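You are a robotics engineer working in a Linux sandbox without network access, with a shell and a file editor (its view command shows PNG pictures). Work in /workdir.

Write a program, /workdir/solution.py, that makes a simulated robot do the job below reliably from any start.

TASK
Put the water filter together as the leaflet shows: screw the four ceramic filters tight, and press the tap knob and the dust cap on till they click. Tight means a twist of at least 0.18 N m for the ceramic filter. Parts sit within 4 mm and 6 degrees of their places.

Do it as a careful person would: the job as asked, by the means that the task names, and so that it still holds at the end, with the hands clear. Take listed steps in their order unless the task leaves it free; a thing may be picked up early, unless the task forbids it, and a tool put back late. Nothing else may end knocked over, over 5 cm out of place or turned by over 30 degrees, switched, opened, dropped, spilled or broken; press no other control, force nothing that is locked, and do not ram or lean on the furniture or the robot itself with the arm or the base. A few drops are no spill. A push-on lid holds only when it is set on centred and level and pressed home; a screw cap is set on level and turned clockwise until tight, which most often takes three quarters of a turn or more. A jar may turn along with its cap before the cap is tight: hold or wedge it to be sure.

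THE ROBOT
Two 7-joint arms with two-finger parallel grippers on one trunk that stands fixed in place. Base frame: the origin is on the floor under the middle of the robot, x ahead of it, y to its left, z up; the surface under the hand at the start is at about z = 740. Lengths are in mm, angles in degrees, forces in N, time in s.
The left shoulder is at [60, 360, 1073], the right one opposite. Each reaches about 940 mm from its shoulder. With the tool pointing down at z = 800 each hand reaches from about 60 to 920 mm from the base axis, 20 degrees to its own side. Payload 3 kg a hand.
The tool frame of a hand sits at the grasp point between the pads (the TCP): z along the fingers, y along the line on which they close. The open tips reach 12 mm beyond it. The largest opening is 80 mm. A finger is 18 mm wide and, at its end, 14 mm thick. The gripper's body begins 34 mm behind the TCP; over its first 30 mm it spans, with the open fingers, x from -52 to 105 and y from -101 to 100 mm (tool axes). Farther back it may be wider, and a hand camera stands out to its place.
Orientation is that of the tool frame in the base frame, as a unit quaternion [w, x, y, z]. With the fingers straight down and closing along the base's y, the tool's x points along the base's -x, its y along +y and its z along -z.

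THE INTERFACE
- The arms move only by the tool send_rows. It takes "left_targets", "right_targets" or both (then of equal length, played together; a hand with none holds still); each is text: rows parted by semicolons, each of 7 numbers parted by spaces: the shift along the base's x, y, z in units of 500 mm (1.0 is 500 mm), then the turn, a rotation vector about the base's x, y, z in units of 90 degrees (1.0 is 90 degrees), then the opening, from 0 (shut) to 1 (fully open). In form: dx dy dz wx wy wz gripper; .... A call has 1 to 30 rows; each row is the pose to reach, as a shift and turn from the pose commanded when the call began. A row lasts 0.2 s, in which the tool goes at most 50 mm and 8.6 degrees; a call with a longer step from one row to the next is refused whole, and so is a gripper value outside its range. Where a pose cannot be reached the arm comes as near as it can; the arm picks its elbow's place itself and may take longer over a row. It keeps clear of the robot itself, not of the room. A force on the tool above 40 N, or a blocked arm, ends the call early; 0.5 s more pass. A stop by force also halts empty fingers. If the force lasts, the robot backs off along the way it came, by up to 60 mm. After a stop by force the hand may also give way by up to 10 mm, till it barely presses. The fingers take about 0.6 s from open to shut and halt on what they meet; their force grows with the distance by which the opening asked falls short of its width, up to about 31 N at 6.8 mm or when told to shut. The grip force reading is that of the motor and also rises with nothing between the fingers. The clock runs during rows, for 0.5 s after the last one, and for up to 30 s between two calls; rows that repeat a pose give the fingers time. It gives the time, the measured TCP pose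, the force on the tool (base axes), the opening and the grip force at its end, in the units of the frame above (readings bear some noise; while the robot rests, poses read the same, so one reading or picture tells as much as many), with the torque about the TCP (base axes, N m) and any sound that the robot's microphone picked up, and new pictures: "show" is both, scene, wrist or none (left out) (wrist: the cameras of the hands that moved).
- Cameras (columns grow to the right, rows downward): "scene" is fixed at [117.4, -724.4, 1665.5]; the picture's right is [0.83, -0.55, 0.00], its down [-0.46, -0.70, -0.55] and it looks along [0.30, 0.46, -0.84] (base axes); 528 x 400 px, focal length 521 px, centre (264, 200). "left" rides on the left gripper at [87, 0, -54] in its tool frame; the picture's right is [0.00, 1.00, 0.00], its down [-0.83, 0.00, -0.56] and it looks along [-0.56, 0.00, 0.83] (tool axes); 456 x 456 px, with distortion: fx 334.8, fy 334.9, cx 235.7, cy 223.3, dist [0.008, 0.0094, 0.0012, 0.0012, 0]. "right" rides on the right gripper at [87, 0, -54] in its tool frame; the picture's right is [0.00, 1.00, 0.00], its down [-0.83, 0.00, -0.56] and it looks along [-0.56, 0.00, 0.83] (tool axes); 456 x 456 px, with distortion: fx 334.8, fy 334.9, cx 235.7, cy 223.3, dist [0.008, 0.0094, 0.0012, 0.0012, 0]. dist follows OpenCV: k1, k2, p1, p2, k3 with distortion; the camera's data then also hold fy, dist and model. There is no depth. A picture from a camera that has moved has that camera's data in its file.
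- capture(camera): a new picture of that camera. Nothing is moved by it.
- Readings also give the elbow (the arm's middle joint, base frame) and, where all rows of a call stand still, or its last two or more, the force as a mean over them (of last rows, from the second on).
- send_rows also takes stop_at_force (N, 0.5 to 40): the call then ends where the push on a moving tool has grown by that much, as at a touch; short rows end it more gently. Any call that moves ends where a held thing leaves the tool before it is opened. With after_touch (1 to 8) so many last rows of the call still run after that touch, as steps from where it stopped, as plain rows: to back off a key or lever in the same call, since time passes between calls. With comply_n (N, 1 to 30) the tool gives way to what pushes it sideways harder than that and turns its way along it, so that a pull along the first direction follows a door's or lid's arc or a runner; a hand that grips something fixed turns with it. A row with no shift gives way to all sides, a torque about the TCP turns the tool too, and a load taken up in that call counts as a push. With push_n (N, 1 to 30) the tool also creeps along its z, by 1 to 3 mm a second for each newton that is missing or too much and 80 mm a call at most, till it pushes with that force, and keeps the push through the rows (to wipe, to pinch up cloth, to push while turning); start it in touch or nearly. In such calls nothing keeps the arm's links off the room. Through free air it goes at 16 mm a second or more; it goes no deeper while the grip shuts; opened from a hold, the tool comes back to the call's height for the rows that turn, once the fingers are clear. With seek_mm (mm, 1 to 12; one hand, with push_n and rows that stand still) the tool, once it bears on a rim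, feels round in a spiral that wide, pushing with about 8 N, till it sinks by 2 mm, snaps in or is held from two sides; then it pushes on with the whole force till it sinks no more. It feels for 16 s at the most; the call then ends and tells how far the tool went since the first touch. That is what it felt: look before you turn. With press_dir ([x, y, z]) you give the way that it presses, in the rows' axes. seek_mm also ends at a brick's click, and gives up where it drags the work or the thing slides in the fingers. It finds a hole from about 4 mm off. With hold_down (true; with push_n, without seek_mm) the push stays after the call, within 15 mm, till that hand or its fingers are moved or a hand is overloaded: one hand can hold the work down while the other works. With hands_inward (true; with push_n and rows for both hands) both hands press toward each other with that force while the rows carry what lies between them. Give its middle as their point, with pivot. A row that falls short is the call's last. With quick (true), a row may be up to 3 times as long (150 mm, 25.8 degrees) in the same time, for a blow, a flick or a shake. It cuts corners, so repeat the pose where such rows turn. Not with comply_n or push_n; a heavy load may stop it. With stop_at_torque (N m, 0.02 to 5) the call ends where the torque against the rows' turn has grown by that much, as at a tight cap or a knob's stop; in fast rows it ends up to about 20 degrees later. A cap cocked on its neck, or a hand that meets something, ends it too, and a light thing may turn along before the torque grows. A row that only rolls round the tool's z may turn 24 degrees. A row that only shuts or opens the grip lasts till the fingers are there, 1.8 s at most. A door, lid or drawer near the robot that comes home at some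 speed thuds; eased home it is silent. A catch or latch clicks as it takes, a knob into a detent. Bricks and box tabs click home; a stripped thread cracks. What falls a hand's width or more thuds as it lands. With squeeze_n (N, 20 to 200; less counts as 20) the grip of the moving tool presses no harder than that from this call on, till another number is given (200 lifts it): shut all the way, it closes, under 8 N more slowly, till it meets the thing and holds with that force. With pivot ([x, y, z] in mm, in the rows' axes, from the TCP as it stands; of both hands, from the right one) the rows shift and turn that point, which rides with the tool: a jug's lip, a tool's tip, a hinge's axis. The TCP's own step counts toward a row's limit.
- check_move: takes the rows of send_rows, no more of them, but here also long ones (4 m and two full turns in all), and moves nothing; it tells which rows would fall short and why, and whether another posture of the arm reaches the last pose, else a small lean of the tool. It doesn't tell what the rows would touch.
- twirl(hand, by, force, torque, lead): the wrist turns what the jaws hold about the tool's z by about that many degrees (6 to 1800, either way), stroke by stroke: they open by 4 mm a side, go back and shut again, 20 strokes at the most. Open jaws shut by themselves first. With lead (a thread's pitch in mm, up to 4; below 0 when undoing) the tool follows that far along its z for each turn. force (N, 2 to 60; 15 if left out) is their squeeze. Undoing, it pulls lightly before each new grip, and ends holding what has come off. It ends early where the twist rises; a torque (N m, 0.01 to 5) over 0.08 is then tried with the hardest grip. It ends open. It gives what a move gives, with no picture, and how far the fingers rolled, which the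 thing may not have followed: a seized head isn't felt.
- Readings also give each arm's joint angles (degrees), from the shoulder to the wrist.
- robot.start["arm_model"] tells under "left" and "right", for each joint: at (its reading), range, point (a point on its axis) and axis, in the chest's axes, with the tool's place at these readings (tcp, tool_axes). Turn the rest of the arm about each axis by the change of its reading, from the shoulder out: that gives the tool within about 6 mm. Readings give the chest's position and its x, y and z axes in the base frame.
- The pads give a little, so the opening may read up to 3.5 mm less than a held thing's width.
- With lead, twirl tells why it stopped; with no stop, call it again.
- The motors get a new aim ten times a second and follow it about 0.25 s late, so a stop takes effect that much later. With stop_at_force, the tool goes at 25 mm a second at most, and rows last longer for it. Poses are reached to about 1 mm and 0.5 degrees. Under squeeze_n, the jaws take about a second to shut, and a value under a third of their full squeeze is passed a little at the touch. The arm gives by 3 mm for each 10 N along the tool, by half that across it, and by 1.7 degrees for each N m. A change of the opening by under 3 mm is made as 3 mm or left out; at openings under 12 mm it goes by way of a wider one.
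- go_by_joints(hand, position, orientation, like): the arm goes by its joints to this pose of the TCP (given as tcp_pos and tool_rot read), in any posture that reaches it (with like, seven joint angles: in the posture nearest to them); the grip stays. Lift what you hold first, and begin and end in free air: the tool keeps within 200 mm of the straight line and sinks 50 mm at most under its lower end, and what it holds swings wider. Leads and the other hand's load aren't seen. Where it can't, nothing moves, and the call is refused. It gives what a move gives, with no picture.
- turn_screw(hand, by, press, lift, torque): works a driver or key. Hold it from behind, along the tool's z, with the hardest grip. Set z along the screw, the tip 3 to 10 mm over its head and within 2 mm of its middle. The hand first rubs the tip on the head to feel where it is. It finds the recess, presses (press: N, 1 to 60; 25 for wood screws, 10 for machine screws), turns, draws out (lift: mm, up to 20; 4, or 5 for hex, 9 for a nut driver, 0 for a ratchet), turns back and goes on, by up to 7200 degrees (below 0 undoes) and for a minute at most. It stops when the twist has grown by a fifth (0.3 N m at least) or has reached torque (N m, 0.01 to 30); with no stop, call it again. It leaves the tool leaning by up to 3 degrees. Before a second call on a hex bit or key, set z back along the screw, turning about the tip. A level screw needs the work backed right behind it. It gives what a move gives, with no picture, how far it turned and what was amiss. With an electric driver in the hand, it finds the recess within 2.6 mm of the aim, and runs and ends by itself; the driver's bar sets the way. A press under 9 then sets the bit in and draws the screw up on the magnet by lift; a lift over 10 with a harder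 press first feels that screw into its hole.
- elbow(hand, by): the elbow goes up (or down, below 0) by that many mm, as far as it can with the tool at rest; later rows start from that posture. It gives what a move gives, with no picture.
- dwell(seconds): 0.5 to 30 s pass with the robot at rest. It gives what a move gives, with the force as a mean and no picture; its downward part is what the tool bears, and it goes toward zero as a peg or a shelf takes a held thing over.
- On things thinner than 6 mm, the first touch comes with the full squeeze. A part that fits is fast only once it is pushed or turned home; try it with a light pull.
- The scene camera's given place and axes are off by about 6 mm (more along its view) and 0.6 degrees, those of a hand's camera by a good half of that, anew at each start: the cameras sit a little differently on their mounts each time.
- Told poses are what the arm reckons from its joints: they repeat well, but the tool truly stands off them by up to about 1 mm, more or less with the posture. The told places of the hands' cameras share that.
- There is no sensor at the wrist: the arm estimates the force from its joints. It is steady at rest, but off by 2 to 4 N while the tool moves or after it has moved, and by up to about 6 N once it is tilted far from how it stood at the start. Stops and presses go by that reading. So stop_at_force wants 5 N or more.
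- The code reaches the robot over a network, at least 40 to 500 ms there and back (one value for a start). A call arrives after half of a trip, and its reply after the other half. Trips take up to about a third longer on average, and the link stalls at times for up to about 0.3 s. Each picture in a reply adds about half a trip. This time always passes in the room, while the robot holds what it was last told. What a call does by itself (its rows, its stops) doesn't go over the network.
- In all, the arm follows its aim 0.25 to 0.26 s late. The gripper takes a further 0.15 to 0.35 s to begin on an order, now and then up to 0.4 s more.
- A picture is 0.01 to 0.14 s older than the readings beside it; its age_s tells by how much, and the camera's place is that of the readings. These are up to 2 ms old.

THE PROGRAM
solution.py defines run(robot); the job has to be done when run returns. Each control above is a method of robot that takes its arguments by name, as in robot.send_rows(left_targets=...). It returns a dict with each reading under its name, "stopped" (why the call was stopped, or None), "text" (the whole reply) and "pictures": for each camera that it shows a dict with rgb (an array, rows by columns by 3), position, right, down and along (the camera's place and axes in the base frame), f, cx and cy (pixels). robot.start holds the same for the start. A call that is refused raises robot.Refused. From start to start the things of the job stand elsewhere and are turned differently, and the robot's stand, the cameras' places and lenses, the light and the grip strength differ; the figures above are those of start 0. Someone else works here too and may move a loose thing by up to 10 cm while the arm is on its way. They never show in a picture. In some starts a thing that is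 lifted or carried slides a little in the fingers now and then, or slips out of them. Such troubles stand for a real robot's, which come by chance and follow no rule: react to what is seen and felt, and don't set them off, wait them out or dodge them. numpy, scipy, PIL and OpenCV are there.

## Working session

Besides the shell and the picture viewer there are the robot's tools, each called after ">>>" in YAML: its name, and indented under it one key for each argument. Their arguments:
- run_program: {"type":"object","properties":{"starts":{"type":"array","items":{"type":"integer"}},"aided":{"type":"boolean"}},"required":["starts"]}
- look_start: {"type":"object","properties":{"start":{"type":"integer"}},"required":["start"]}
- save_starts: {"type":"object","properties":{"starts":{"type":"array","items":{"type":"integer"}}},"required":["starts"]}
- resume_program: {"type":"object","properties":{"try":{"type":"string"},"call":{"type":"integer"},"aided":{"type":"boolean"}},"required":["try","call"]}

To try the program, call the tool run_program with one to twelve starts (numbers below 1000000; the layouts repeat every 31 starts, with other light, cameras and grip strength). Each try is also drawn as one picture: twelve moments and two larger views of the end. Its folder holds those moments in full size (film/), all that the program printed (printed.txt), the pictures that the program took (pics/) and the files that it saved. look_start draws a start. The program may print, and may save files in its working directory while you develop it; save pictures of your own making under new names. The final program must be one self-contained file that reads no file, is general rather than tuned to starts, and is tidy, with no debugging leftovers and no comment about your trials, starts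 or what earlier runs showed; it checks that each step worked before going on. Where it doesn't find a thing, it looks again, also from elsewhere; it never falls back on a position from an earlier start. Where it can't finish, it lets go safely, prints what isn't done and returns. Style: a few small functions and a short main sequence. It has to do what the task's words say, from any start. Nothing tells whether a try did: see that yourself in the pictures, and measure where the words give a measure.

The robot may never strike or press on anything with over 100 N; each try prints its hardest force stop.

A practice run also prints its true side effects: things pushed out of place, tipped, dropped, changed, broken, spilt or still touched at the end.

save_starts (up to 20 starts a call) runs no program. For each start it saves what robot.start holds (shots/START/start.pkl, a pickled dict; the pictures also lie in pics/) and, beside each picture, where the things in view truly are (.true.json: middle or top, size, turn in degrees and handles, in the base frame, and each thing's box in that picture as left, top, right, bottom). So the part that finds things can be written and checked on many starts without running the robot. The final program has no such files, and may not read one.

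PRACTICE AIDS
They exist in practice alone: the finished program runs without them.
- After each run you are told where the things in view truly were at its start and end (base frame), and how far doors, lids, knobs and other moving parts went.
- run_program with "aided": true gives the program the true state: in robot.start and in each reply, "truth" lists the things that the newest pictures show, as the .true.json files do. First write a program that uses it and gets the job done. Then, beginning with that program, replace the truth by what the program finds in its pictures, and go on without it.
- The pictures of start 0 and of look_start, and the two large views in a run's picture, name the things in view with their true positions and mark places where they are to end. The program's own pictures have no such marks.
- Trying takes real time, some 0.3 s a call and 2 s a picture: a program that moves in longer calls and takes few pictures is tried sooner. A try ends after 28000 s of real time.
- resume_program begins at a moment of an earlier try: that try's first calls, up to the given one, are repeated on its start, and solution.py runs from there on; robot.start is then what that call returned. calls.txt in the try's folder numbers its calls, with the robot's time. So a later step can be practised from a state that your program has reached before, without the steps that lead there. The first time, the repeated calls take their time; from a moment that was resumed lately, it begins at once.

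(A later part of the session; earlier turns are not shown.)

```bash
cd /workdir && cat src/c_vision.py src/d_arm.py
```

```text
# ---------------------------------------------------------------- seeing

# In the frame of a hand's camera as it should sit: the TCP, and the point midway between the two pads.
TCP, PADS = np.array([0, 42.2, 92.7]), np.array([0, 39.1, 92.2])
PAD_SPACING = 88


def box_corners(xs, ys, zs):
    return np.array(list(itertools.product(xs, ys, zs)), float)


def camera_pose(picture):
    axes = np.transpose([picture["right"], picture["down"], picture["along"]])
    return pose(picture["position"], Rotation.from_matrix(axes).as_matrix())


def some(count, *arrays):
    """At most so many rows of the arrays, evenly picked."""
    picked = np.unique(np.linspace(0, len(arrays[0]) - 1, min(count, len(arrays[0]))).astype(int))
    return [array[picked] for array in arrays]


class Camera:
    """A hand's camera: where it sees the pads, how it is tilted on its mount, and the gains that give
    the bright table its usual colour."""

    def __init__(self, picture):
        pixels = picture["rgb"].reshape(-1, 3).astype(float)
        bright = pixels[pixels.sum(1) >= np.percentile(pixels.sum(1), 75)]
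        self.pads, self.tilt, self.gains = PADS, np.zeros(3), np.float32([167, 165, 152] / np.median(bright, axis=0))

    def find_pads(self, views):
        """Finds the black pads of the wide open fingers, which all the views show in the same place."""
        brightness = np.percentile([view.image.mean(2) for view in views], 75, axis=0)
        slopes = (np.dstack(np.indices(brightness.shape)[::-1]) - views[0].centre) / views[0].focal
        found = []
        for x, y, z in PADS + np.outer([-0.5, 0.5], PAD_SPACING * X):
            near = np.linalg.norm(slopes - (x / z, y / z), axis=2) < 0.22
            labels = ndimage.label(near & (brightness < 1.8 * np.percentile(brightness[near], 12)))[0]
            found.append(slopes[ndimage.binary_fill_holes(labels == np.bincount(labels[labels > 0]).argmax())].mean(0))
        self.pads = np.r_[np.mean(found, axis=0), 1] * PAD_SPACING / np.linalg.norm(found[1] - found[0])


class View:
    """A picture from a hand's camera, freed of distortion and colour cast."""

    def __init__(self, picture, camera, tool, opening):
        self.camera, self.told = camera, camera_pose(picture)
        self.focal = np.array([picture["f"], picture.get("fy", picture["f"])])
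        self.centre = np.array([picture["cx"], picture["cy"]])
        lens = np.array([[self.focal[0], 0, self.centre[0]], [0, self.focal[1], self.centre[1]], [0, 0, 1]])
        self.size = picture["rgb"].shape[1::-1]
        maps = cv2.initUndistortRectifyMap(lens, np.array(picture.get("dist", [0] * 5), float), None, lens, self.size, cv2.CV_32F)
        sharp = cv2.remap(picture["rgb"] * camera.gains, *maps, cv2.INTER_CUBIC, borderMode=cv2.BORDER_REPLICATE)
        self.image = cv2.GaussianBlur(np.maximum(sharp, 0), (0, 0), 0.6)
        self.free = np.zeros(self.size[::-1], np.uint8)
        self.free[4:-4, 4:-4] = 1
        for side in (-1, 1):
            tip = box_corners((-11, 11), side * (opening / 2 + np.array([-1.5, 16])), (-11, 14))
            root = box_corners((-12, 12), side * (opening / 2 + np.array([5, 29])), (-40, -22))
            corners = self.project(carry(tool, np.r_[tip, root]))
            cv2.fillConvexPoly(self.free, cv2.convexHull(corners.round().astype(np.int32)), 0)

    @property
    def axes(self):
        return self.told[:3, :3] @ turn(self.camera.tilt, 1)

    @property
    def eye(self):
        return carry(self.told, PADS) - self.axes @ self.camera.pads

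    @cached_property
    def colours(self):
        """For each colour, how well each pixel matches it."""
        smooth = cv2.GaussianBlur(self.image, (0, 0), 1.2)
        red, green, blue = np.moveaxis(np.log(smooth + 8), 2, 0)
        values = np.dstack([red - green, blue - green, smooth.mean(2)])
        return np.float16([1 / (1 + (((values - c[:3]) / c[3:]) ** 2).sum(2) ** 4) for c in np.float32(list(COLOURS.values()))])

    @cached_property
    def nearby_edges(self):
        """For each of eight directions, whether an edge across it lies near each pixel."""
        smooth = cv2.GaussianBlur(self.image, (0, 0), 0.9)
        down, right = np.gradient(smooth, axis=(0, 1))
        slopes = np.array([np.linalg.norm(np.cos(a) * right + np.sin(a) * down, axis=2) for a in np.arange(8) * np.pi / 8])
        strength = np.clip(slopes / (smooth.mean(2) + 40) / 0.05 - 0.3, 0, 1) * (slopes / (slopes.max(0) + 1e-6)) ** 6
        near = np.array([cv2.blur(cv2.dilate(np.float32(layer), np.ones((3, 3))), (3, 3)) for layer in strength])
        return np.float16(np.maximum(near - 0.5 * np.roll(near, 4, 0), 0))

    def hints(self, shape, points):
        """Whether a telling colour of the shape and an edge are seen within its radius of each point."""
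        reach = shape.radius * self.focal[0] / np.linalg.norm(points - self.eye, axis=1) + 3
        marks = self.colours[shape.telling].max(0) > 0.6, self.nearby_edges.max(0) > 0.5
        return np.all([cv2.distanceTransform(np.uint8(~mark), cv2.DIST_L2, 3)[self.cells(points)] < reach for mark in marks], axis=0)

    def project(self, points):
        local = (points - self.eye) @ self.axes
        return local[..., :2] / np.maximum(local[..., 2:], 1) * self.focal + self.centre

    def rays(self, pixels):
        return unit(np.c_[(pixels - self.centre) / self.focal, np.ones(len(pixels))]) @ self.axes.T

    def cells(self, points):
        """The rows and columns at which the points are seen."""
        column, row = np.moveaxis(np.clip(self.project(points) + 0.5, 0, np.subtract(self.size, 1)).astype(int), -1, 0)
        return row, column

    def sees(self, points, things):
        seen = self.free[self.cells(points)] > 0
        for thing in things:
            seen[seen] = ~thing.hides(points[seen], self.eye)
        return seen

    def outline(self, part, step):
        """The part's outline, as far as it does not hide it itself: points, the directions across it
        in the picture, and weights."""
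        eye = carry(inverse(part.T), self.eye)
        points, tangents, normals, weights = part.shape.outline(eye, step)
        seen = ~part.shape.hides(points + 0.15 * normals, eye)
        points, ahead = carry(part.T, (points + 0.02 * normals)[seen]), carry(part.T, (points + 0.02 * normals + 0.1 * tangents)[seen])
        return points, unit(self.project(ahead) - self.project(points))[:, ::-1] * [1, -1], weights[seen]

    def skin(self, part, count):
        """Points of the part's surface that face the camera, and their colours' numbers."""
        shape, eye = part.shape, carry(inverse(part.T), self.eye)
        facing = ((unit(eye - shape.skin) * shape.normals).sum(1) > 0.4) & (shape.colours >= 0)
        points, colours = some(3 * count, (shape.skin + 0.3 * shape.normals)[facing], shape.colours[facing])
        seen = ~shape.hides(points, eye)
        return some(count, carry(part.T, points[seen]), colours[seen])

    def edges(self, part, others, window):
        """For the part's visible outline: its points, their directions across it in the picture, the
        offsets to the nearest clear edge along these, the points' weights and those edges' strength."""
        step = np.clip(np.linalg.norm(part.middle - self.eye) / 100, 1.2, 4) * (1.5 if part.shape.radius > 50 else 1)
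        points, across, weights = self.outline(part, step)
        seen = self.sees(points + unit(self.eye - points), others)
        points, across, weights = points[seen], across[seen], weights[seen]
        if not len(points):
            return points, across, *np.zeros((3, 0))
        pixels, along = self.project(points), across[:, ::-1] * [1, -1]
        offsets = np.arange(-window - 1, window + 1.1, 0.5)
        lines = [np.float32(pixels[:, None] + side * along[:, None] + offsets[:, None] * across[:, None]) for side in (-1.3, 0, 1.3)]
        profile = sum(cv2.remap(self.image, line, None, cv2.INTER_CUBIC) for line in lines) / 3
        slope = np.linalg.norm(profile[:, 2:] - profile[:, :-2], axis=2)
        left, middle, right = slope[:, :-2], slope[:, 1:-1], slope[:, 2:]
        contrast = middle / (profile[:, 2:-2].mean(2) + 40)
        strength = np.clip(contrast / 0.08 - 0.25, 0, 1) * (middle >= np.maximum(left, right))
        merit = (strength + np.minimum(contrast, 0.4) * (strength > 0)) * np.exp(-(offsets[2:-2] / window) ** 2)
        best = np.arange(len(points)), merit.argmax(1)
        fraction = 0.25 * (left[best] - right[best]) / np.minimum(left[best] - 2 * middle[best] + right[best], -1e-6)
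        return points, across, offsets[2:-2][best[1]] + np.clip(fraction, -0.5, 0.5), weights, strength[best]


def fit(part, frame, slack, views, others, windows, guess=np.zeros(6), calibrate=False):
    """Moves the part, first by the guess, then till its outline lies on the pictures' edges. slack tells how far it
    is expected to shift along and turn about the frame's axes. With calibrate, the camera's tilt is fitted too.
    The part may look a little stouter or slimmer than its shape."""
    start, camera = inverse(frame) @ part.T, views[0].camera
    slack, state = np.r_[slack, 0.4, 0.4, 0.4, 0.01], np.r_[guess, camera.tilt * calibrate, 0]
    part.T = frame @ moved(pose(), state[:3], state[3:6]) @ start
    for window in windows:
        rows, offsets, weights = [], [], []
        for view in views:
            points, across, offset, weight, strength = view.edges(part, others, window)
            local, pull = (points - view.eye) @ view.axes, across * view.focal
            pull = np.c_[pull, -(pull * local[:, :2]).sum(1) / local[:, 2]] / local[:, 2:]
            lever, in_frame = carry(inverse(frame), points) - state[:3], pull @ view.axes.T @ frame[:3, :3]
            stouter = (carry(inverse(part.T), points) * (pull @ view.axes.T @ part.T[:3, :3]))[:, :2].sum(1)
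            rows.append(np.c_[in_frame, np.radians(np.c_[np.cross(lever, in_frame), np.cross(pull, local - camera.pads) * calibrate]), stouter])
            offsets.append(offset)
            weights.append(weight * strength)
        J, offset, weight = np.concatenate(rows), np.concatenate(offsets), np.concatenate(weights)
        change = np.zeros(10)
        for width in (1, 0.6, 0.4, 0.3, 0.3):
            trust = 0.6 * weight / max(1, window / 3) ** 2 / (1 + ((J @ change - offset) / (width * window)) ** 2) ** 2
            change = np.linalg.solve(J.T * trust @ J + np.diag(slack ** -2.0), J.T @ (trust * offset) - state / slack ** 2)
        state[:9] += change[:9]
        part.T = frame @ moved(pose(), state[:3], state[3:6]) @ start
        if calibrate:
            camera.tilt = state[6:9].copy()


def agreement(part, views, others=()):
    """The share of the part's visible outline that lies on edges."""
    offset, weight, strength = np.concatenate([view.edges(part, others, 1.5)[2:] for view in views], axis=1)
    return (weight * strength * np.exp(-offset ** 2)).sum() / (weight.sum() + 8)


def grade(part, views, others=()):
    """The agreement, less if the part lacks its colours. Close views don't count for these, as the hand shades them."""
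    matches = []
    for view in views:
        if np.linalg.norm(view.eye - part.middle) > 230:
            points, colours = view.skin(part, 60)
            matches.append(view.colours[colours, *view.cells(points)][view.sees(points, others)])
    colour = np.concatenate([*matches, np.zeros(3)]).mean() if matches else 1
    return agreement(part, views, others) * min(1, colour / 0.7)


def refine(part, views, others, frame, likely, slack, wide, tries=8, margin=0.06):
    """Fits the part near its likely pose, and more widely round its present one in case that fits better by
    the margin. Gives the grade."""
    start, results, chance = part.T, [], np.random.default_rng(0)
    for attempt in range(2 + tries):
        part.T, room = (likely, slack) if attempt < 2 else (start, wide)
        guess = chance.normal(size=6) * room * (0.7 if attempt > 3 else 0)
        fit(part, frame, room, views, others, ((3, 2, 1.5, 1.5), (8, 5, 3, 2, 1.5))[attempt % 2], guess)
        results.append((grade(part, views, others) - margin * (attempt > 1), part.T))
        best, part.T = max(results, key=lambda result: result[0])
        if attempt and (best > 0.8 - margin or best < 0.08 and attempt > 2):
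            break
    return best


def rough_grades(part, shifts, views, seen):
    """A quick grade for the part moved by each of the shifts; seen tells for each view which of them it shows."""
    edge, outline, match, skin = np.zeros((4, len(shifts)))
    for view, shown in zip(views, seen):
        shown = shown & (edge * match >= 0.13 * outline * skin - 8)
        if not shown.any():
            continue
        points, across, weights = some(48, *view.outline(part, max(5, part.shape.radius / 4)))
        directions = np.round(np.arctan2(across[:, 1], across[:, 0]) * 8 / np.pi).astype(int) % 8
        cells = view.cells(points + shifts[shown, None])
        weights = weights * view.free[cells]
        edge[shown] += (view.nearby_edges[directions, *cells] * weights).sum(1)
        outline[shown] += weights.sum(1)
        points, colours = view.skin(part, 14)
        cells = view.cells(points + shifts[shown, None])
        match[shown] += (view.colours[colours, *cells] * view.free[cells]).sum(1)
        skin[shown] += view.free[cells].sum(1)
    return edge / (outline + 20) * match / (skin + 6)

# ---------------------------------------------------------------- the arms

def spheres(radius, xs, ys, zs):
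    return [(x, y, z, radius) for x in xs for y in ys for z in zs]


DOWN = np.diag([-1.0, 1.0, -1.0])
FINGER = np.array(spheres(3, (-6, 0, 6), (3, 7, 11), (9, 3, -3, -8)) + [(0, 12, -15, 9), (0, 17, -23, 9), (0, 17, -30, 10)])
PALM = np.array(spheres(10, (-9, 9), np.linspace(-91, 91, 15), (-44,)) + spheres(22, (0,), np.linspace(-80, 80, 9), (-62, -85))
                + spheres(11, (-41,), (-7, 7), (-51, -62, -73)) + spheres(46, (0,), (0,), (-145, -185, -225))
                + [(90, 0, -61, 23), (65, 0, -73, 10), (45, 0, -83, 10), (0, -65, -122, 28), (0, 80, -112, 20)])


def hand_spheres(opening):
    finger = FINGER + [0, opening / 2, 0, 0]
    return np.r_[finger, finger * [1, -1, 1, 1], PALM]


def placed(poses, balls):
    """The spheres (x, y, z, radius), carried by each of the poses."""
    centres = balls[:, :3] @ poses[:, :3, :3].transpose(0, 2, 1) + poses[:, None, :3, 3]
    return np.dstack([centres, np.broadcast_to(balls[:, 3], centres.shape[:2])])


class Linkage:
    """Kinematics of one arm, for many postures (joint angles in degrees) at once."""
    REST, EASY = np.array([10, 5, 0, 115, 0, 60, -45]), np.array([90, 70, 60, 70, 90, 80, 200])

    def __init__(self, start, side):
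        model, chest = start["arm_model"][side], pose(start["chest position"], np.transpose(start["chest axes"]))
        self.zero, (self.low, self.high) = np.array(model["at"]), np.transpose(model["range"])
        self.points, self.axes = carry(chest, model["point"]), unit(model["axis"] @ chest[:3, :3].T)
        self.tool = chest @ pose(model["tcp"], Rotation.from_matrix(np.transpose(model["tool_axes"])).as_matrix())

    def forward(self, q):
        T, points, axes = np.tile(np.eye(4), (len(q), 1, 1)), [], []
        for point, axis, change in zip(self.points, self.axes, (q - self.zero).T):
            points.append(T[:, :3, :3] @ point + T[:, :3, 3])
            axes.append(T[:, :3, :3] @ axis)
            T[:, :3, :3] = T[:, :3, :3] @ turn(np.outer(change, axis), 1)
            T[:, :3, 3] = points[-1] - T[:, :3, :3] @ point
        return T @ self.tool, np.stack(points, 1), np.stack(axes, 1)

    def overrun(self, q):
        """How far, in tens of degrees, each joint is into the last stretch before a limit."""
        return (np.maximum(q - self.high + 25, 0) + np.minimum(q - self.low - 25, 0)) / 10

    def strain(self, q):
        straight, flipped = np.maximum(60 - q[:, 3], 0) / 15, np.maximum(np.abs(q[:, 4]) - 80, 0) / 15
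        return (((q - self.REST) / self.EASY) ** 2 + self.overrun(q) ** 2).sum(1) + straight ** 2 + flipped ** 2

    def solve(self, goals, q, relax=0, steps=14):
        """Postures near q that reach the goals, and whether they do. The first steps also relax the posture."""
        for step in range(relax + steps):
            T, points, axes = self.forward(q)
            spin = Rotation.from_matrix(goals[:, :3, :3] @ T[:, :3, :3].transpose(0, 2, 1)).as_rotvec()
            error = np.c_[(goals[:, :3, 3] - T[:, :3, 3]) / 300, spin][:, :, None]
            J = np.dstack([np.cross(axes, T[:, None, :3, 3] - points) / 300, axes]).transpose(0, 2, 1)
            pull = -0.04 * (step < relax) * (100 * (q - self.REST) / self.EASY ** 2 + 2 * self.overrun(q))[:, :, None]
            share = J.transpose(0, 2, 1) / (1 + self.overrun(q) ** 4)[:, :, None]
            change = (pull + share @ np.linalg.solve(J @ share + 5e-4 * np.eye(6), error - J @ pull))[:, :, 0]
            change *= np.minimum(1, 0.5 / (np.abs(change).max(1, keepdims=True) + 1e-9))
            q = np.clip(q + np.degrees(change), self.low + 6, self.high - 6)
        return q, np.linalg.norm(error[:, :, 0], axis=1) < 3e-3

    def postures(self, goals):
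        """For each goal, several postures that reach it, and their strain (infinite where none does)."""
        seeds = np.array([[15, 15, j3, 115, j5, 50, j7] for j3, j5 in ((0, 0), (20, -80), (-20, 80)) for j7 in (-130, 40)])
        q, reached = self.solve(np.repeat(goals, len(seeds), 0), np.tile(seeds, (len(goals), 1)), relax=24, steps=8)
        return q.reshape(len(goals), -1, 7), np.where(reached, self.strain(q), np.inf).reshape(len(goals), -1)

    def spheres(self, q):
        """Spheres that cover the forearm and the wrist."""
        _, points, axes = self.forward(q)
        elbow, wrist, across = points[:, 3], points[:, 4], axes[:, 5]
        centres = [elbow + (wrist - elbow) * part for part in (0, 0.25, 0.5, 0.75)]
        centres += [wrist + across * 70, wrist - across * 25, wrist + across * 60 + (elbow - wrist) * 0.25]
        return np.dstack([np.stack(centres, 1), np.tile([80, 75, 65, 55, 58, 58, 55], (len(q), 1))])
```

```bash
cd /workdir && cat src/e_scene.py src/f_hand.py
```

```text
# ---------------------------------------------------------------- the scene

COUNTS = {"plate": 1, "lid": 1, "clear": 1, "filter": 4, "black": 1, "beige": 1, "cap": 1, "cup": 1, "plug": 1, "knob": 1, "washer": 4}
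FLOORS = {"tank": 50, "plate": 11, "lid": 11}
LEAFLET_WIDTH = 420


def gaps(balls, things):
    """The distance of each sphere (x, y, z, radius) from the nearest of the things."""
    found = np.full(balls.shape[:-1], 99.0)
    for thing in things:
        found = np.minimum(found, thing.distance(balls[..., :3]) - balls[..., 3])
    return found


def grid(step, low=(180, -750), high=(950, 750)):
    return np.stack(np.meshgrid(*[np.arange(a, b, step) for a, b in zip(low, high)], indexing="ij"), -1).astype(float)


def find_mat(views):
    """The green mat, as a block."""
    places = np.insert(grid(3), 2, MAT, axis=2)
    green = sum(view.colours[-1][view.cells(places)] * view.free[view.cells(places)] for view in views)
    seen = sum(view.free[view.cells(places)] for view in views)
    labels, count = ndimage.label(ndimage.binary_opening(green > 0.45 * seen, iterations=2))
    large = np.bincount(labels.ravel())[labels] * (labels > 0) > 500
    if not large.any():
        raise Trouble("the mat was not found")
    middle, size, yaw = cv2.minAreaRect(np.float32(places[large, :2]))
    return Block(pose([*middle, TABLE], turn(Z, yaw)), [size[0] / 2 + 1, size[1] / 2 + 1, MAT - TABLE])


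def feature_points(views):
    """Points in space where features that match between two views meet."""
    sift, matcher, found = cv2.SIFT_create(contrastThreshold=0.02), cv2.BFMatcher(), []
    features = [sift.detectAndCompute(np.uint8(view.image.mean(2).clip(0, 255)), view.free) for view in views]
    for (a, (keys_a, marks_a)), (b, (keys_b, marks_b)) in itertools.combinations(zip(views, features), 2):
        if min(len(keys_a), len(keys_b)) < 2:
            continue
        pairs = [(keys_a[best.queryIdx].pt, keys_b[best.trainIdx].pt)
                 for best, second in matcher.knnMatch(marks_a, marks_b, k=2) if best.distance < 0.8 * second.distance]
        pixels = np.reshape(pairs, (-1, 2, 2))
        ray_a, ray_b, base = a.rays(pixels[:, 0]), b.rays(pixels[:, 1]), b.eye - a.eye
        normal = np.cross(ray_a, ray_b)
        length = (np.cross(base, ray_b) * normal).sum(1) / ((normal ** 2).sum(1) + 1e-9)
        good = (np.abs(unit(normal) @ base) < 3) & (np.linalg.norm(normal, axis=1) > 0.15) & (length > 80) & (length < 900)
        found.extend(a.eye + (length[:, None] * ray_a)[good])
    return np.reshape(found, (-1, 3))


def find_leaflet(views, mat):
    """The leaflet's leaning board with the room behind it, as a list of at most one block."""
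    points = feature_points(views)
    points = points[(points[:, 2] > MAT + 10) & (mat.distance(points * [1, 1, 0] + TABLE * Z) > 10)]
    best, chance = points[:0], np.random.default_rng(0)
    for _ in range(1500 * (len(points) > 20)):
        a, b, c = points[chance.choice(len(points), 3, replace=False)]
        normal = unit(np.cross(b - a, c - a))
        near = np.abs((points - a) @ normal) < 4
        if 0.2 < abs(normal[2]) < 0.75 and near.sum() > len(best):
            best = points[near]
    if len(best) < 20:
        return []
    normal = np.linalg.svd(best - best.mean(0), full_matrices=False)[2][2]
    normal *= np.sign(normal[2])
    sideways = unit(np.cross(Z, normal))
    frame = pose(best.mean(0), np.c_[sideways, np.cross(normal, sideways), normal])
    across, foot = carry(inverse(frame), best)[:, 0], (TABLE - frame[2, 3]) / frame[2, 1]
    across = across[np.sort(np.abs(across[:, None] - across), axis=1)[:, 3] < 40]
    half = max(np.ptp(across) / 2 + 20, LEAFLET_WIDTH + 10 - np.ptp(across) / 2)
    return [Block(frame @ pose([(across.min() + across.max()) / 2, foot + 140, -98]), [half, 180, 100])]


def attitudes(kind):
    """The ways in which a part of this kind may rest."""
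    upright = [turn(Z, yaw) for yaw in {"tank": range(0, 360, 20), "plate": range(0, 90, 15)}.get(kind, [0])]
    lying = [turn(Z, yaw) @ turn(Y, 90) for yaw in range(0, 360, 15)]
    return upright + lying * (kind in ("knob", "black", "beige", "filter", "plug"))


def resting(kind, rotation, place):
    """The pose of a part that rests with its middle above that place."""
    shape = SHAPES[kind]
    return pose([*(place - rotation @ Z * shape.height / 2)[:2], place[2] - shape.lowest(rotation)], rotation)


class Scene:
    """What is known of the table: the mat, the leaflet, the stack that is built so far and the loose parts."""

    def __init__(self):
        self.mat, self.stack, self.loose = Block(pose([550, 0, TABLE]), [1, 1, 1]), [], []
        self.mishaps, self.flaws = 0, []
        self.fixtures = [Block(pose([600, 0, TABLE]), [400, 800, 200])]  # all the room that is not yet seen

    @property
    def ground(self):
        return [self.mat, Block(pose([600, 0, TABLE - 50]), [2000, 2000, 50])]

    def things(self, *without):
        return [thing for thing in self.fixtures + self.stack + self.loose if thing not in without]

    def floor(self, places):
        """The points under these places (x, y) on which something would come to rest."""
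        points = np.insert(places, 2, MAT - 1, axis=1)
        points[:, 2] = np.where(self.mat.distance(points) < 0, MAT, TABLE)
        for part in self.stack:
            if part.kind in FLOORS:
                points[np.linalg.norm(places - part.middle[:2], axis=1) < 72, 2] = part.T[2, 3] + FLOORS[part.kind]
        return points

    def guesses(self, kind, views, count):
        """The best rough matches for a part of this kind."""
        shape, found, best = SHAPES[kind], [], []
        places = self.floor(grid(4 if shape.radius < 50 else 6).reshape(-1, 2))
        places = places[np.all(np.abs(places - self.mat.T[:3, 3]) < np.abs(self.mat.T[:3, :3]) @ self.mat.half + (110, 260, 999), axis=1)]
        middles = places + Z * min(shape.radius, shape.height / 2)
        seen = np.array([view.sees(middles, self.things()) for view in views])
        likely = sum(shown * view.hints(shape, middles) for view, shown in zip(views, seen)) > 0.6 * seen.sum(0)
        places, seen = places[likely], seen[:, likely]
        tiles = np.unique(places // (160, 160, 40), axis=0, return_inverse=True)[1]
        for tile in np.unique(tiles):
            inside = tiles == tile
            middle = places[inside].mean(0)
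            useful = np.argsort(-seen[:, inside].mean(1) * [1 + unit(view.eye - middle)[2] for view in views])[:4]
            for rotation in attitudes(kind):
                grades = rough_grades(Part(kind, resting(kind, rotation, middle)), places[inside] - middle,
                                      [views[i] for i in useful], seen[useful][:, inside])
                found += [(grades[i], places[inside][i], rotation) for i in np.argsort(-grades)[:12] if grades[i] > 0.07]
        for _, place, rotation in sorted(found, key=lambda guess: -guess[0]):
            part = Part(kind, resting(kind, rotation, place))
            if len(best) < count and all(np.linalg.norm(part.middle - other.middle) > 25 or part.axis @ other.axis < 0 for other in best):
                best.append(part)
        return best

    def settle(self, part, views, snap=True):
        """Fits a roughly known part to the views, most likely lying or standing flat. Gives its grade.
        With snap, it is then set right down on the floor."""
        floor = self.floor(np.r_[[part.middle], part.middle + 1.2 * (carry(part.T, part.shape.skin) - part.middle)][:, :2])
        level = np.sign(part.axis[2]) * Z if abs(part.axis[2]) > 0.7 else unit(part.axis * [1, 1, 0])
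        flat = resting(part.kind, aligning(part.axis, level) @ part.T[:3, :3], floor[0])
        uneven, slope = np.ptp(floor[:, 2]) > 0, 7 if max(part.shape.radius, part.shape.height) > 50 else 22
        score = refine(part, views, self.things(part), pose(part.middle), flat, [4, 4, 0.4 if snap else 1, 0.1, 0.1, 8],
                       [4, 4, 4, slope, slope, 8], 10 if uneven else 3)
        sunk = floor[:, 2].min() - part.T[2, 3] - part.shape.lowest(part.T[:3, :3])
        if snap and -3 < sunk < 5:
            part.T = moved(part.T, sunk * Z)
        return score

    def showing(self, part, views):
        """The nearest of the views that show most of the part."""
        points = some(30, carry(part.T, part.shape.skin + 2 * part.shape.normals))[0]
        shown = [view for view in views if view.sees(points, self.things(part)).mean() > 0.6]
        return sorted(shown, key=lambda view: np.linalg.norm(view.eye - part.middle))[:4]

    def search(self, kind, views, count, hunches=()):
        """Up to so many parts of this kind that the views show and that are not yet known, the best first."""
        graded, found = [], []
        for part in self.guesses(kind, views, 2 * count + 3) + [part for part in hunches if part.kind == kind]:
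            if near := self.showing(part, views):
                graded.append((self.settle(part, near), part))
        self.log = sorted(graded, key=lambda entry: -entry[0])
        for score, part in sorted(graded, key=lambda entry: -entry[0]):
            skin = carry(part.T, part.shape.skin)
            if score > (0.2 if kind == "tank" else 0.33) and all((thing.distance(skin) < -2).mean() < 0.05 for thing in self.things() + found):
                found.append(part)
        return found[:count]

    def move_stack(self, part, T):
        """Moves the whole stack so that this part of it has the pose T."""
        change = T @ inverse(part.T)
        for member in self.stack:
            member.T = change @ member.T

    def locate(self, base, views, *held):
        """Measures where the stack stands, by one of its parts. Tells whether that part was seen."""
        seen = Part(base.kind, base.T)
        score = refine(seen, views, self.things(base) + list(held), base.T, base.T, [2, 2, 1.5, 0.01, 0.01, 1.5], [8, 8, 1.5, 0.01, 0.01, 6], 6, 0.25)
        log("base", base.kind, score, difference(base.T, seen.T).round(1))
        if score > 0.22:
            self.move_stack(base, seen.T)
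        return score > 0.22

    def find_tank(self, views):
        """Looks for the tank anywhere in the views; what is built on it goes with it."""
        known, self.stack = self.stack, []
        found = self.search("tank", views, 1)
        self.stack = known or found
        if not found:
            raise Trouble("the tank was not found")
        self.move_stack(self.stack[0], pose([*found[0].T[:2, 3], MAT], turn(Z, heading(found[0].T[:, 0]))))

    def update(self, views, hunches=()):
        """Forgets the loose parts that the views don't bear out, and looks in them for all that are missing."""
        base = [part for part in self.stack if part.kind in FLOORS][-1]
        if (near := self.showing(base, views)) and not self.locate(base, near):
            self.find_tank(views)
        for part in self.loose[:]:
            if (near := self.showing(part, views)) and self.settle(part, near) < 0.35:
                self.loose.remove(part)
        for kind, count in COUNTS.items():
            if missing := count - sum(part.kind == kind for part in self.stack + self.loose):
                self.loose += self.search(kind, views, missing, hunches)

COLUMNS = [Block(pose([40, y, 930]), [85, 75, 200]) for y in (-360, 360)]  # on which the arms stand


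def crowding(room, least, easy):
    """A cost that is nothing for more room than easy and endless for less than least."""
    return np.where(room < least, np.inf, 6 * (np.maximum(easy - room, 0) / (easy - least)) ** 2)


class Arm:
    """One arm with its hand and camera. While it holds a part, grasp is that part's pose in the tool frame
    and width its size between the fingers.
    The offset brings the TCP's readings into line with the places told for the camera."""

    def __init__(self, robot, side, scene):
        self.robot, self.side, self.scene, self.sign = robot, side, scene, 1 if side == "left" else -1
        self.linkage, self.camera, self.asked = Linkage(robot.start, side), Camera(robot.start["pictures"][side]), 80
        self.berth = pose([330, 560 * self.sign, 1220], turn(Z, 30 * self.sign) @ DOWN)
        self.other = self.held = self.grasp = None
        self.width, self.clicked, self.offset, self.chance = 0, False, np.zeros(3), np.random.default_rng(0)
        self.note(robot.start)

    def note(self, reply):
        side = self.side
        self.tool = pose(reply[side + "_tcp_pos"] + self.offset, Rotation.from_quat(np.roll(reply[side + "_tool_rot"], -1)).as_matrix())
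        self.q, self.opening = np.array(reply[side + "_joint angles"]), reply[side + "_opening"]
        self.push = reply[side + "_contact_force"][2]
        self.clicked |= bool(re.search("heard:.*(snap|click)", reply["text"]))
        if self.held:
            self.held.T = self.tool @ self.grasp
            if "left the tool" in (reply["stopped"] or ""):
                raise Trouble(f"the {self.held.kind} slipped")
        return reply

    def call(self, control, **arguments):
        try:
            return self.note(getattr(self.robot, control)(**arguments))
        except self.robot.Refused as refusal:
            raise Refusal(f"the {self.side} arm refused: {refusal}") from None

    def rows(self, changes, **options):
        text = ";".join(" ".join(f"{value:.5f}" for value in (*change / np.repeat([500, 90], 3), self.asked / 80)) for change in changes)
        return self.call("send_rows", **{self.side + "_targets": text}, **options)

    def slide(self, goal, step=25, **options):
        """Moves the tool straight to the goal, by at most step in each row."""
        change = difference(self.tool, goal)
        count = min(int(max(np.linalg.norm(change[:3]) / step, np.linalg.norm(change[3:]) / 6)) + 1, 30)
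        return self.rows(np.outer(np.arange(1, count + 1) / count, change), **options)

    def grip(self, opening, **options):
        self.asked = opening
        return self.rows(np.zeros((3, 6)), **options)

    @property
    def gripping(self):
        return abs(self.opening - self.asked) > 0.5

    def ease(self):
        """Takes most of a lasting downward push off."""
        if self.push > 8:
            self.rows([np.r_[0.25 * self.push * Z, 0, 0, 0]])

    def roll(self, degrees, step, **options):
        """Turns the tool clockwise as seen from above."""
        return self.rows(np.outer(np.linspace(0, degrees, int(abs(degrees) / step) + 2)[1:], [0, 0, 0, 0, 0, -1]), **options)

    def carrying(self, target, height):
        """The tool's pose with the held part that high above the target."""
        return pose(height * Z) @ target @ inverse(self.grasp)

    def view(self):
        picture = self.robot.capture(camera=self.side)["pictures"][self.side]
        change = carry(camera_pose(picture), TCP) - self.tool[:3, 3]
        self.offset, self.tool = self.offset + change, moved(self.tool, change)
        return View(picture, self.camera, self.tool, self.opening)

    def load(self):
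        """Spheres in the tool frame that cover the hand and what it holds."""
        skin = carry(self.grasp, some(150, self.held.shape.skin)[0]) if self.held else np.zeros((0, 3))
        return np.r_[hand_spheres(self.opening), np.insert(skin, 3, 2, axis=1)]

    def bulk(self, q):
        """For each posture, spheres that roughly cover the forearm and the hand."""
        return np.concatenate([self.linkage.spheres(q), placed(self.linkage.forward(q)[0], np.array([[0, 0, -60, 115]]))], axis=1)

    def own_gaps(self, q):
        """For each posture, about how far the arm keeps from the columns and from the other arm."""
        own, other = self.bulk(q), self.other.bulk(self.other.q[None])[0]
        apart = np.linalg.norm(own[:, :, None, :3] - other[:, :3], axis=3) - own[:, :, None, 3] - other[:, 3]
        return np.minimum(apart.min((1, 2)), gaps(own[:, :-1], COLUMNS).min(1))

    def rate(self, goals, starts, costs):
        """Adds to the costs of tool poses that of the best posture in which the arm slides there from the
        starts. Gives these costs and the postures at the starts."""
        totals, chosen = np.full(len(goals), np.inf), np.zeros((len(goals), 7))
        for batch in np.array_split(np.argsort(costs), len(costs) // 80 + 1):
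            batch = batch[costs[batch] < totals.min() + 1]
            if not len(batch):
                break
            postures, strain = self.linkage.postures(goals[batch])
            index, variant = np.nonzero(np.isfinite(strain))
            if not len(index):
                continue
            q, strain, index = postures[index, variant], strain[index, variant], batch[index]
            q_start, reached = self.linkage.solve(starts[index], q)
            room = gaps(self.linkage.spheres(q), self.scene.things() + self.scene.ground + COLUMNS).min(1)
            total = (costs[index] + np.maximum(strain, self.linkage.strain(q_start)) + np.where(reached, 0, np.inf)
                     + crowding(room, 5, 40) + np.abs(q - self.q).sum(1) / 400 + 2 * self.scene.mishaps * self.chance.random(len(q)))
            for i in np.argsort(-total):
                totals[index[i]], chosen[index[i]] = total[i], q_start[i]
        return totals, chosen

    def route_cost(self, route):
        """Grows with the length of a way through these postures, the more where it runs low or near things."""
        q = np.concatenate([np.linspace(a, b, int(np.abs(b - a).max() / 2) + 2) for a, b in zip(route, route[1:])])
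        balls = np.concatenate([placed(self.linkage.forward(q)[0], self.load()), self.linkage.spheres(q)], axis=1)
        room = gaps(balls, self.scene.things() + self.scene.ground).min(1)
        if room.min() < min(8, room[0] - 1, room[-1] - 1):
            return np.inf
        room = np.minimum(room, self.own_gaps(q) + 10)
        steps = np.diff(balls[:, :, :3], axis=0)
        low = np.maximum(MAT + 130 - balls[1:, :, 2].min(1), 0) / 20
        return (np.linalg.norm(steps, axis=2).max(1) * (1 + (np.maximum(50 - room[1:], 0) / 12) ** 2)
                + np.linalg.norm(steps[:, :, :2], axis=2).max(1) * low).sum() + 60 * len(route)

    def routes(self, q, scatter):
        """Ways to the posture q: straight, or raised at the start, the middle and the end, scattered by so many degrees."""
        ends = np.repeat([self.q, (self.q + q) / 2, q], 4, axis=0)
        raised = self.linkage.forward(ends)[0]
        raised[:, 2, 3] += np.tile([40, 110, 200, 320], 3)
        starts, middles, finishes = self.linkage.solve(raised, ends + scatter * self.chance.normal(size=ends.shape))[0].reshape(3, 4, 7)
        routes = [[self.q, *a, *b, q] for a in ([], *starts[:, None]) for b in ([], *finishes[:, None])]
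        return routes + [[self.q, a, middle, b, q] for a, b in zip(starts, finishes) for middle in middles[1:]]

    def travel(self, goal, q):
        """Takes the tool to the goal, in about that posture, over whatever is in the way."""
        for attempt in range(6):
            routes = self.routes(q, 6 * attempt)
            costs = [self.route_cost(route) * (1 + attempt * self.chance.random()) for route in routes]
            if np.isfinite(min(costs)):
                with contextlib.suppress(Refusal):
                    return self.follow(routes[np.argmin(costs)], goal)
        raise Trouble(f"the {self.side} arm finds no free way")

    def follow(self, route, goal):
        stops = np.concatenate([np.linspace(a, b, int(np.abs(b - a).max() / 60) + 2)[1:] for a, b in zip(route, route[1:])])
        for tool, posture in zip([*self.linkage.forward(stops)[0][:-1], goal], stops):
            reply = self.call("go_by_joints", hand=self.side, position=(tool[:3, 3] - self.offset).tolist(), like=posture.tolist(),
                              orientation=np.roll(Rotation.from_matrix(tool[:3, :3]).as_quat(), 1).tolist())
            if reply["stopped"]:
                raise Trouble(f"the {self.side} arm was stopped: {reply['stopped']}")

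    def go_near(self, goals, costs):
        """Travels to the cheapest of the tool poses that is in free air. Gives its index."""
        room = gaps(placed(goals, self.load()), self.scene.things() + self.scene.ground + COLUMNS).min(1)
        costs, postures = self.rate(goals, goals, costs + crowding(room, 15, 50))
        if not np.isfinite(costs.min()):
            raise Trouble(f"the {self.side} arm cannot get there")
        self.travel(goals[costs.argmin()], postures[costs.argmin()])
        return costs.argmin()

    def look_at(self, point, distance, azimuth=0, elevation=70):
        """A view of the point from about that distance, looking along about that direction."""
        changes = np.array(list(itertools.product((0, 40, 100), (0, -15, 15, -35, 35, -60, 60), (0, -10, 10, -20, -30))))
        goals = []
        for far, aside, down in changes + (distance, azimuth, elevation):
            looking, hand = turn(Z, aside) @ turn(Y, down) @ X, turn(Z, aside) @ turn(Y, down - 56) @ DOWN
            goals.append(pose(point - far * looking - hand @ [87, 0, -54], hand))
        self.go_near(np.array(goals), np.abs(changes) @ [0.04, 0.08, 0.15])
        return self.view()

    @property
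    def parked(self):
        return np.linalg.norm(self.tool[:3, 3] - self.berth[:3, 3]) < 20

    def park(self):
        """Goes out of the other arm's way."""
        if not self.parked:
            self.go_near(self.berth[None], np.zeros(1))
```

```bash
cd /workdir && cat src/g_survey.py src/h_moves.py
```

```text
# ---------------------------------------------------------------- finding things

ASIDE = (0, 25, -25, 45, -45, 10, -10, 35)  # each new attempt at a step looks from another direction


def look_round(arm, aims):
    """The views that the arm gets of the aims, each (point, distance, azimuth, elevation)."""
    arm.other.park()
    views = []
    for aim in aims:
        try:
            views.append(arm.look_at(*aim))
        except Trouble as trouble:
            print("One view is left out:", trouble)
    return views


def sweep(arms):
    """Views of the whole mat and its surroundings."""
    middle, aside, views = arms[0].scene.mat.T[:3, 3], ASIDE[arms[0].scene.mishaps], []
    for arm in arms:
        views += look_round(arm, [(middle + (x, y * arm.sign, 0), 400, azimuth * arm.sign + aside, elevation) for x, y, azimuth, elevation in
                                  ((0, 460, 0, 80), (110, 400, 10, 55), (-20, 270, 0, 85), (110, 220, -15, 55), (0, 50, 0, 80))])
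    return views


def calibrate(arm, tank):
    """Finds the tilt of the arm's camera from views all round the tank. Gives these views."""
    aside = ASIDE[arm.scene.mishaps] - 35 * arm.sign
    views = look_round(arm, [(tank.middle + 20 * Z, 250, azimuth + aside, elevation)
                             for azimuth, elevation in ((-80, 66), (0, 50), (80, 66), (0, 85))])
    if len(views) < 3:
        raise Trouble(f"the {arm.side} hand cannot look round the tank")
    for windows, tilting in (((12, 8, 5), False), ((8, 5, 4, 3, 2, 2, 1.5), True)):
        fit(tank, tank.T, [5, 5, 0.3, 0.1, 0.1, 5], views, (), windows, calibrate=tilting)
    log("calibration", arm.side, agreement(tank, views), (arm.camera.pads - PADS).round(2), arm.camera.tilt.round(2))
    if agreement(tank, views) < 0.4:
        raise Trouble(f"the {arm.side} camera could not be calibrated on the tank")
    return views


def survey(arms):
    """Finds the mat, the leaflet, the tank and the loose parts."""
    scene, aside = arms[0].scene, ASIDE[arms[0].scene.mishaps]
    views = [view for arm in arms for view in look_round(arm, [([540, 260 * arm.sign, MAT], 540, aside, 75)])]
    scene.mat = find_mat(views)
    views += sweep(arms[::-1])
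    for arm in arms:
        arm.camera.find_pads([view for view in views if view.camera is arm.camera])
    scene.fixtures = find_leaflet(views, scene.mat)
    scene.find_tank(views)
    views += [view for arm in arms for view in calibrate(arm, scene.stack[0])]
    scene.mat = find_mat(views)
    scene.fixtures = find_leaflet(views, scene.mat) or scene.fixtures
    scene.update(views)

# ---------------------------------------------------------------- planning a pick and a put

# The height on a part's axis at which the fingers take it, and its width there.
FROM_TOP = {"black": (73, 18), "beige": (73, 18), "plate": (31, 13.8), "washer": (13, 29.8), "filter": (75, 25.6),
            "clear": (86, 3.1), "lid": (24.8, 54), "cup": (27, 54), "plug": (36.5, 33), "cap": (14.5, 54)}
FROM_SIDE = {"knob": (28, 25.6), "filter": (38, 37.4), "black": (38, 39.8), "beige": (38, 39.8), "plug": (22, 33)}
# For lying parts in tight spots: by one end, or with the fingers turned by 90 degrees, by both ends.
AWKWARD = {"knob": [(17, 34, 90)], "plug": [(17.5, 35, 90)], "filter": [(72, 25.6, 0), (12, 37.6, 0)],
           "black": [(72, 18, 0), (12, 39.8, 0)], "beige": [(72, 18, 0), (12, 39.8, 0)]}
Plan = collections.namedtuple("Plan", "cost arm part way grip width opening look q")
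Put = collections.namedtuple("Put", "cost target hover q final")

# A seat lies at an offset from an earlier part. A part hovers over it so high, and is clear of it down to the entry height.
Seat = collections.namedtuple("Seat", "kind base offset hover entry")
SEATS = [Seat("knob", "tank", (*TAP, 64), 45, 26),
         *[Seat(kind, "tank", (*SOCKETS[kind], 50), 110, 26) for kind in ("beige", "black")],
         Seat("plate", "tank", (0, 0, 133), 45, 14),
         *[Seat("washer", "plate", (*stud, 11), 55, 27) for stud in STUDS],
         *[Seat("filter", "plate", (*stud, 19), 90, 20) for stud in STUDS],
         Seat("clear", "plate", (0, 0, 11), 110, 18),
         Seat("lid", "clear", (0, 0, 91), 45, 14),
         Seat("cup", "lid", (0, 0, 13), 45, 20),
         Seat("plug", "cup", (0, 0, 4), 50, 29),
         Seat("cap", "cup", (0, 0, 27), 45, 20)]


def backed(T, distance):
    return T @ pose([0, 0, -distance])


def spun(T, step):
    """T turned about its own z in steps of so many degrees."""
    return np.array([T @ pose(rotation=turn(Z, yaw)) for yaw in range(0, 360, step)])


def grips(part):
    """Ways to hold the part, each as (the tool's pose in the part's frame, the width between the fingers, a cost)."""
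    if part.kind in FROM_TOP and part.axis[2] > 0.6:
        height, width = FROM_TOP[part.kind]
        sides, slants = (-73.3, 73.3) if part.kind == "clear" else (0,), (0,) if part.kind == "filter" else (0, -12, 12, -24, 24, -36, 36)
        return [(backed(pose([0, y, height - 9], turn(Y, slant) @ DOWN), 9 + back), width, back + abs(slant) / 8)
                for y in sides for slant in slants for back in (0, 2)]
    if part.kind in FROM_SIDE and part.axis[2] > -0.6:
        height, width = FROM_SIDE[part.kind]
        ways = [(height, width, 0, slant, back, 0) for slant in (-72, -64, -56, 48, 56, 64, 72, 90) for back in (0, 4, 7)]
        ways += [(*hold, slant, 2, 4) for hold in AWKWARD[part.kind] for slant in ((90,) if hold[2] else (-64, 64, 90, -116, 116))]
        return [(backed(pose([0, 0, height], turn(Y, slant) @ DOWN @ turn(Z, spin)), back), width, back / 4 + cost)
                for height, width, spin, slant, back, cost in ways]
    return []


def hand_costs(scene, goals, opening, part=None, way=(0, 15, 40, 70)):
    """How crowded the open hand is at these tool poses and on its way there along its fingers."""
    balls = np.concatenate([placed(backed(goals, distance), hand_spheres(opening)) for distance in way], axis=1)
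    finger = np.tile(np.arange(balls.shape[1] // len(way)) < 2 * len(FINGER), len(way))
    sure = gaps(balls, scene.ground + scene.stack + [part] * bool(part))
    unsure = gaps(balls, [thing for thing in scene.loose + scene.fixtures if thing is not part] + COLUMNS)
    return (crowding(sure[:, finger].min(1), -1, 2.5) / 2 + crowding(unsure[:, finger].min(1), 0.5, 10)
            + crowding(np.minimum(sure, unsure)[:, ~finger].min(1), 3, 20))


def pick_plans(arm, part):
    """For each way to hold the part, the best plan for this arm to take it; the cheapest first."""
    plans, best = [], {}
    rolls = range(0, 360, 15) if part.axis[2] > 0.6 else (0, 180, -12, 12, 168, 192, -24, 24, 156, 204)
    turns = np.array([pose(rotation=turn(Z, heading(part.T[2, :2]) + roll)) for roll in rolls])
    for way, (grip, width, cost) in enumerate(grips(part)):
        goals, openings = part.T @ turns @ grip, np.minimum(width + np.array([22, 14, 8]), 80)
        costs = np.array([hand_costs(arm.scene, goals, opening, part) + extra for opening, extra in zip(openings, (0, 0.5, 2.5))])
        costs += cost + 12 * goals[:, 2, 1] ** 2
        plans += [Plan(total + extra, arm, part, way, tool, width, opening, look, None) for look, extra in ((90, 0), (45, 3))
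                  for total, tool, opening in zip(costs.min(0), turns @ grip, openings[costs.argmin(0)]) if np.isfinite(total)]
    if plans:
        costs, postures = arm.rate(np.array([part.T @ plan.grip for plan in plans]), np.array([backed(part.T @ plan.grip, plan.look) for plan in plans]),
                                   np.array([plan.cost for plan in plans]))
        for i in np.argsort(costs)[:np.isfinite(costs).sum()]:
            best.setdefault(plans[i].way, plans[i]._replace(cost=costs[i], q=postures[i]))
    return list(best.values())


def base_of(scene, seat):
    return next(part for part in scene.stack if part.kind == seat.base)


def place_of(scene, seat):
    return base_of(scene, seat).T @ pose(seat.offset)


def free_spots(arm, part):
    """Points on the mat with room for the part around them, each with a cost."""
    scene, places, spots = arm.scene, np.insert(grid(20).reshape(-1, 2), 2, MAT, axis=1), []
    room = gaps(np.insert(places + 5 * Z, 3, part.shape.radius, axis=1), scene.things(part))
    inside = (scene.mat.half[:2] - np.abs(carry(inverse(scene.mat.T), places)[:, :2])).min(1) > part.shape.radius + 25
    costs = np.where(inside, crowding(room, 15, 90) + np.linalg.norm(places[:, :2] - (520, 230 * arm.sign), axis=1) / 150, np.inf)
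    while len(spots) < 5 and np.isfinite(costs.min()):
        spots.append((places[costs.argmin()], costs.min()))
        costs[np.linalg.norm(places - spots[-1][0], axis=1) < 70] = np.inf
    return spots


def destinations(arm, part, grip, seat):
    """Groups of poses that a part held like this could be given: the seat, standing on the mat, or lying on it.
    Each group is (poses, their costs, the height to hover at, whether this is the seat)."""
    if seat and (part.kind != "filter" or angle(grip[:3, 2], -Z) < 8):
        yield spun(place_of(arm.scene, seat), 90 if part.kind == "plate" else 15), 0, seat.hover, True
    spots, lying = free_spots(arm, part), turn(Y, 90) @ turn(Z, -heading(grip[:3, 2]))
    for rotation, detour, possible in ((np.eye(3), 8 * (part.axis[2] > 0.6), part.kind != "knob"), (lying, 14, part.kind in FROM_SIDE)):
        if possible and spots:
            poses = [resting(part.kind, turn(Z, yaw) @ rotation, place) for place, _ in spots for yaw in range(0, 360, 30)]
            yield np.array(poses), np.repeat([cost + detour for _, cost in spots], 12), 50, False


def put_plan(arm, part, grip, width, seat, limit=np.inf):
    """The best place for a part that is held like this, if there is one that costs less than the limit."""
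    best = Put(limit, None, None, None, False)
    for targets, costs, hover, final in destinations(arm, part, grip, seat):
        if np.min(costs) + 1 < best.cost:
            goals, scene = targets @ grip, arm.scene
            costs = costs + np.maximum(hand_costs(scene, pose(1.5 * Z) @ goals, width + 9),
                                       hand_costs(scene, pose(hover / 2 * Z) @ goals, width, way=(0,)))
            costs, postures = arm.rate(goals, pose(hover * Z) @ goals, np.where(costs < best.cost, costs, np.inf))
            if costs.min() < best.cost:
                best = Put(costs.min(), targets[costs.argmin()], hover, postures[costs.argmin()], final)
    return best if best.hover else None


def choose(arms, parts, seat):
    """The plan, if any, to pick one of the parts and bring it nearer to the seat, or just away, at the least cost."""
    least, best = np.inf, None
    for part, arm in sorted(itertools.product(parts, arms), key=lambda pair: -pair[1].sign * pair[0].middle[1] - 2000 * (pair[0].axis[2] > 0.6)):
        for plan in pick_plans(arm, part):
            if plan.cost + 2 < least and (put := put_plan(arm, part, plan.grip, plan.width, seat, least - plan.cost)):
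                least, best = plan.cost + put.cost, plan
        if least < 8 and not arm.scene.mishaps:
            break
    if best: log("plan", best.part.kind, best.part.middle.round(), least, best.cost, best.arm.side, angle(best.grip[:3, 2], -Z), best.q.round())
    return best
```

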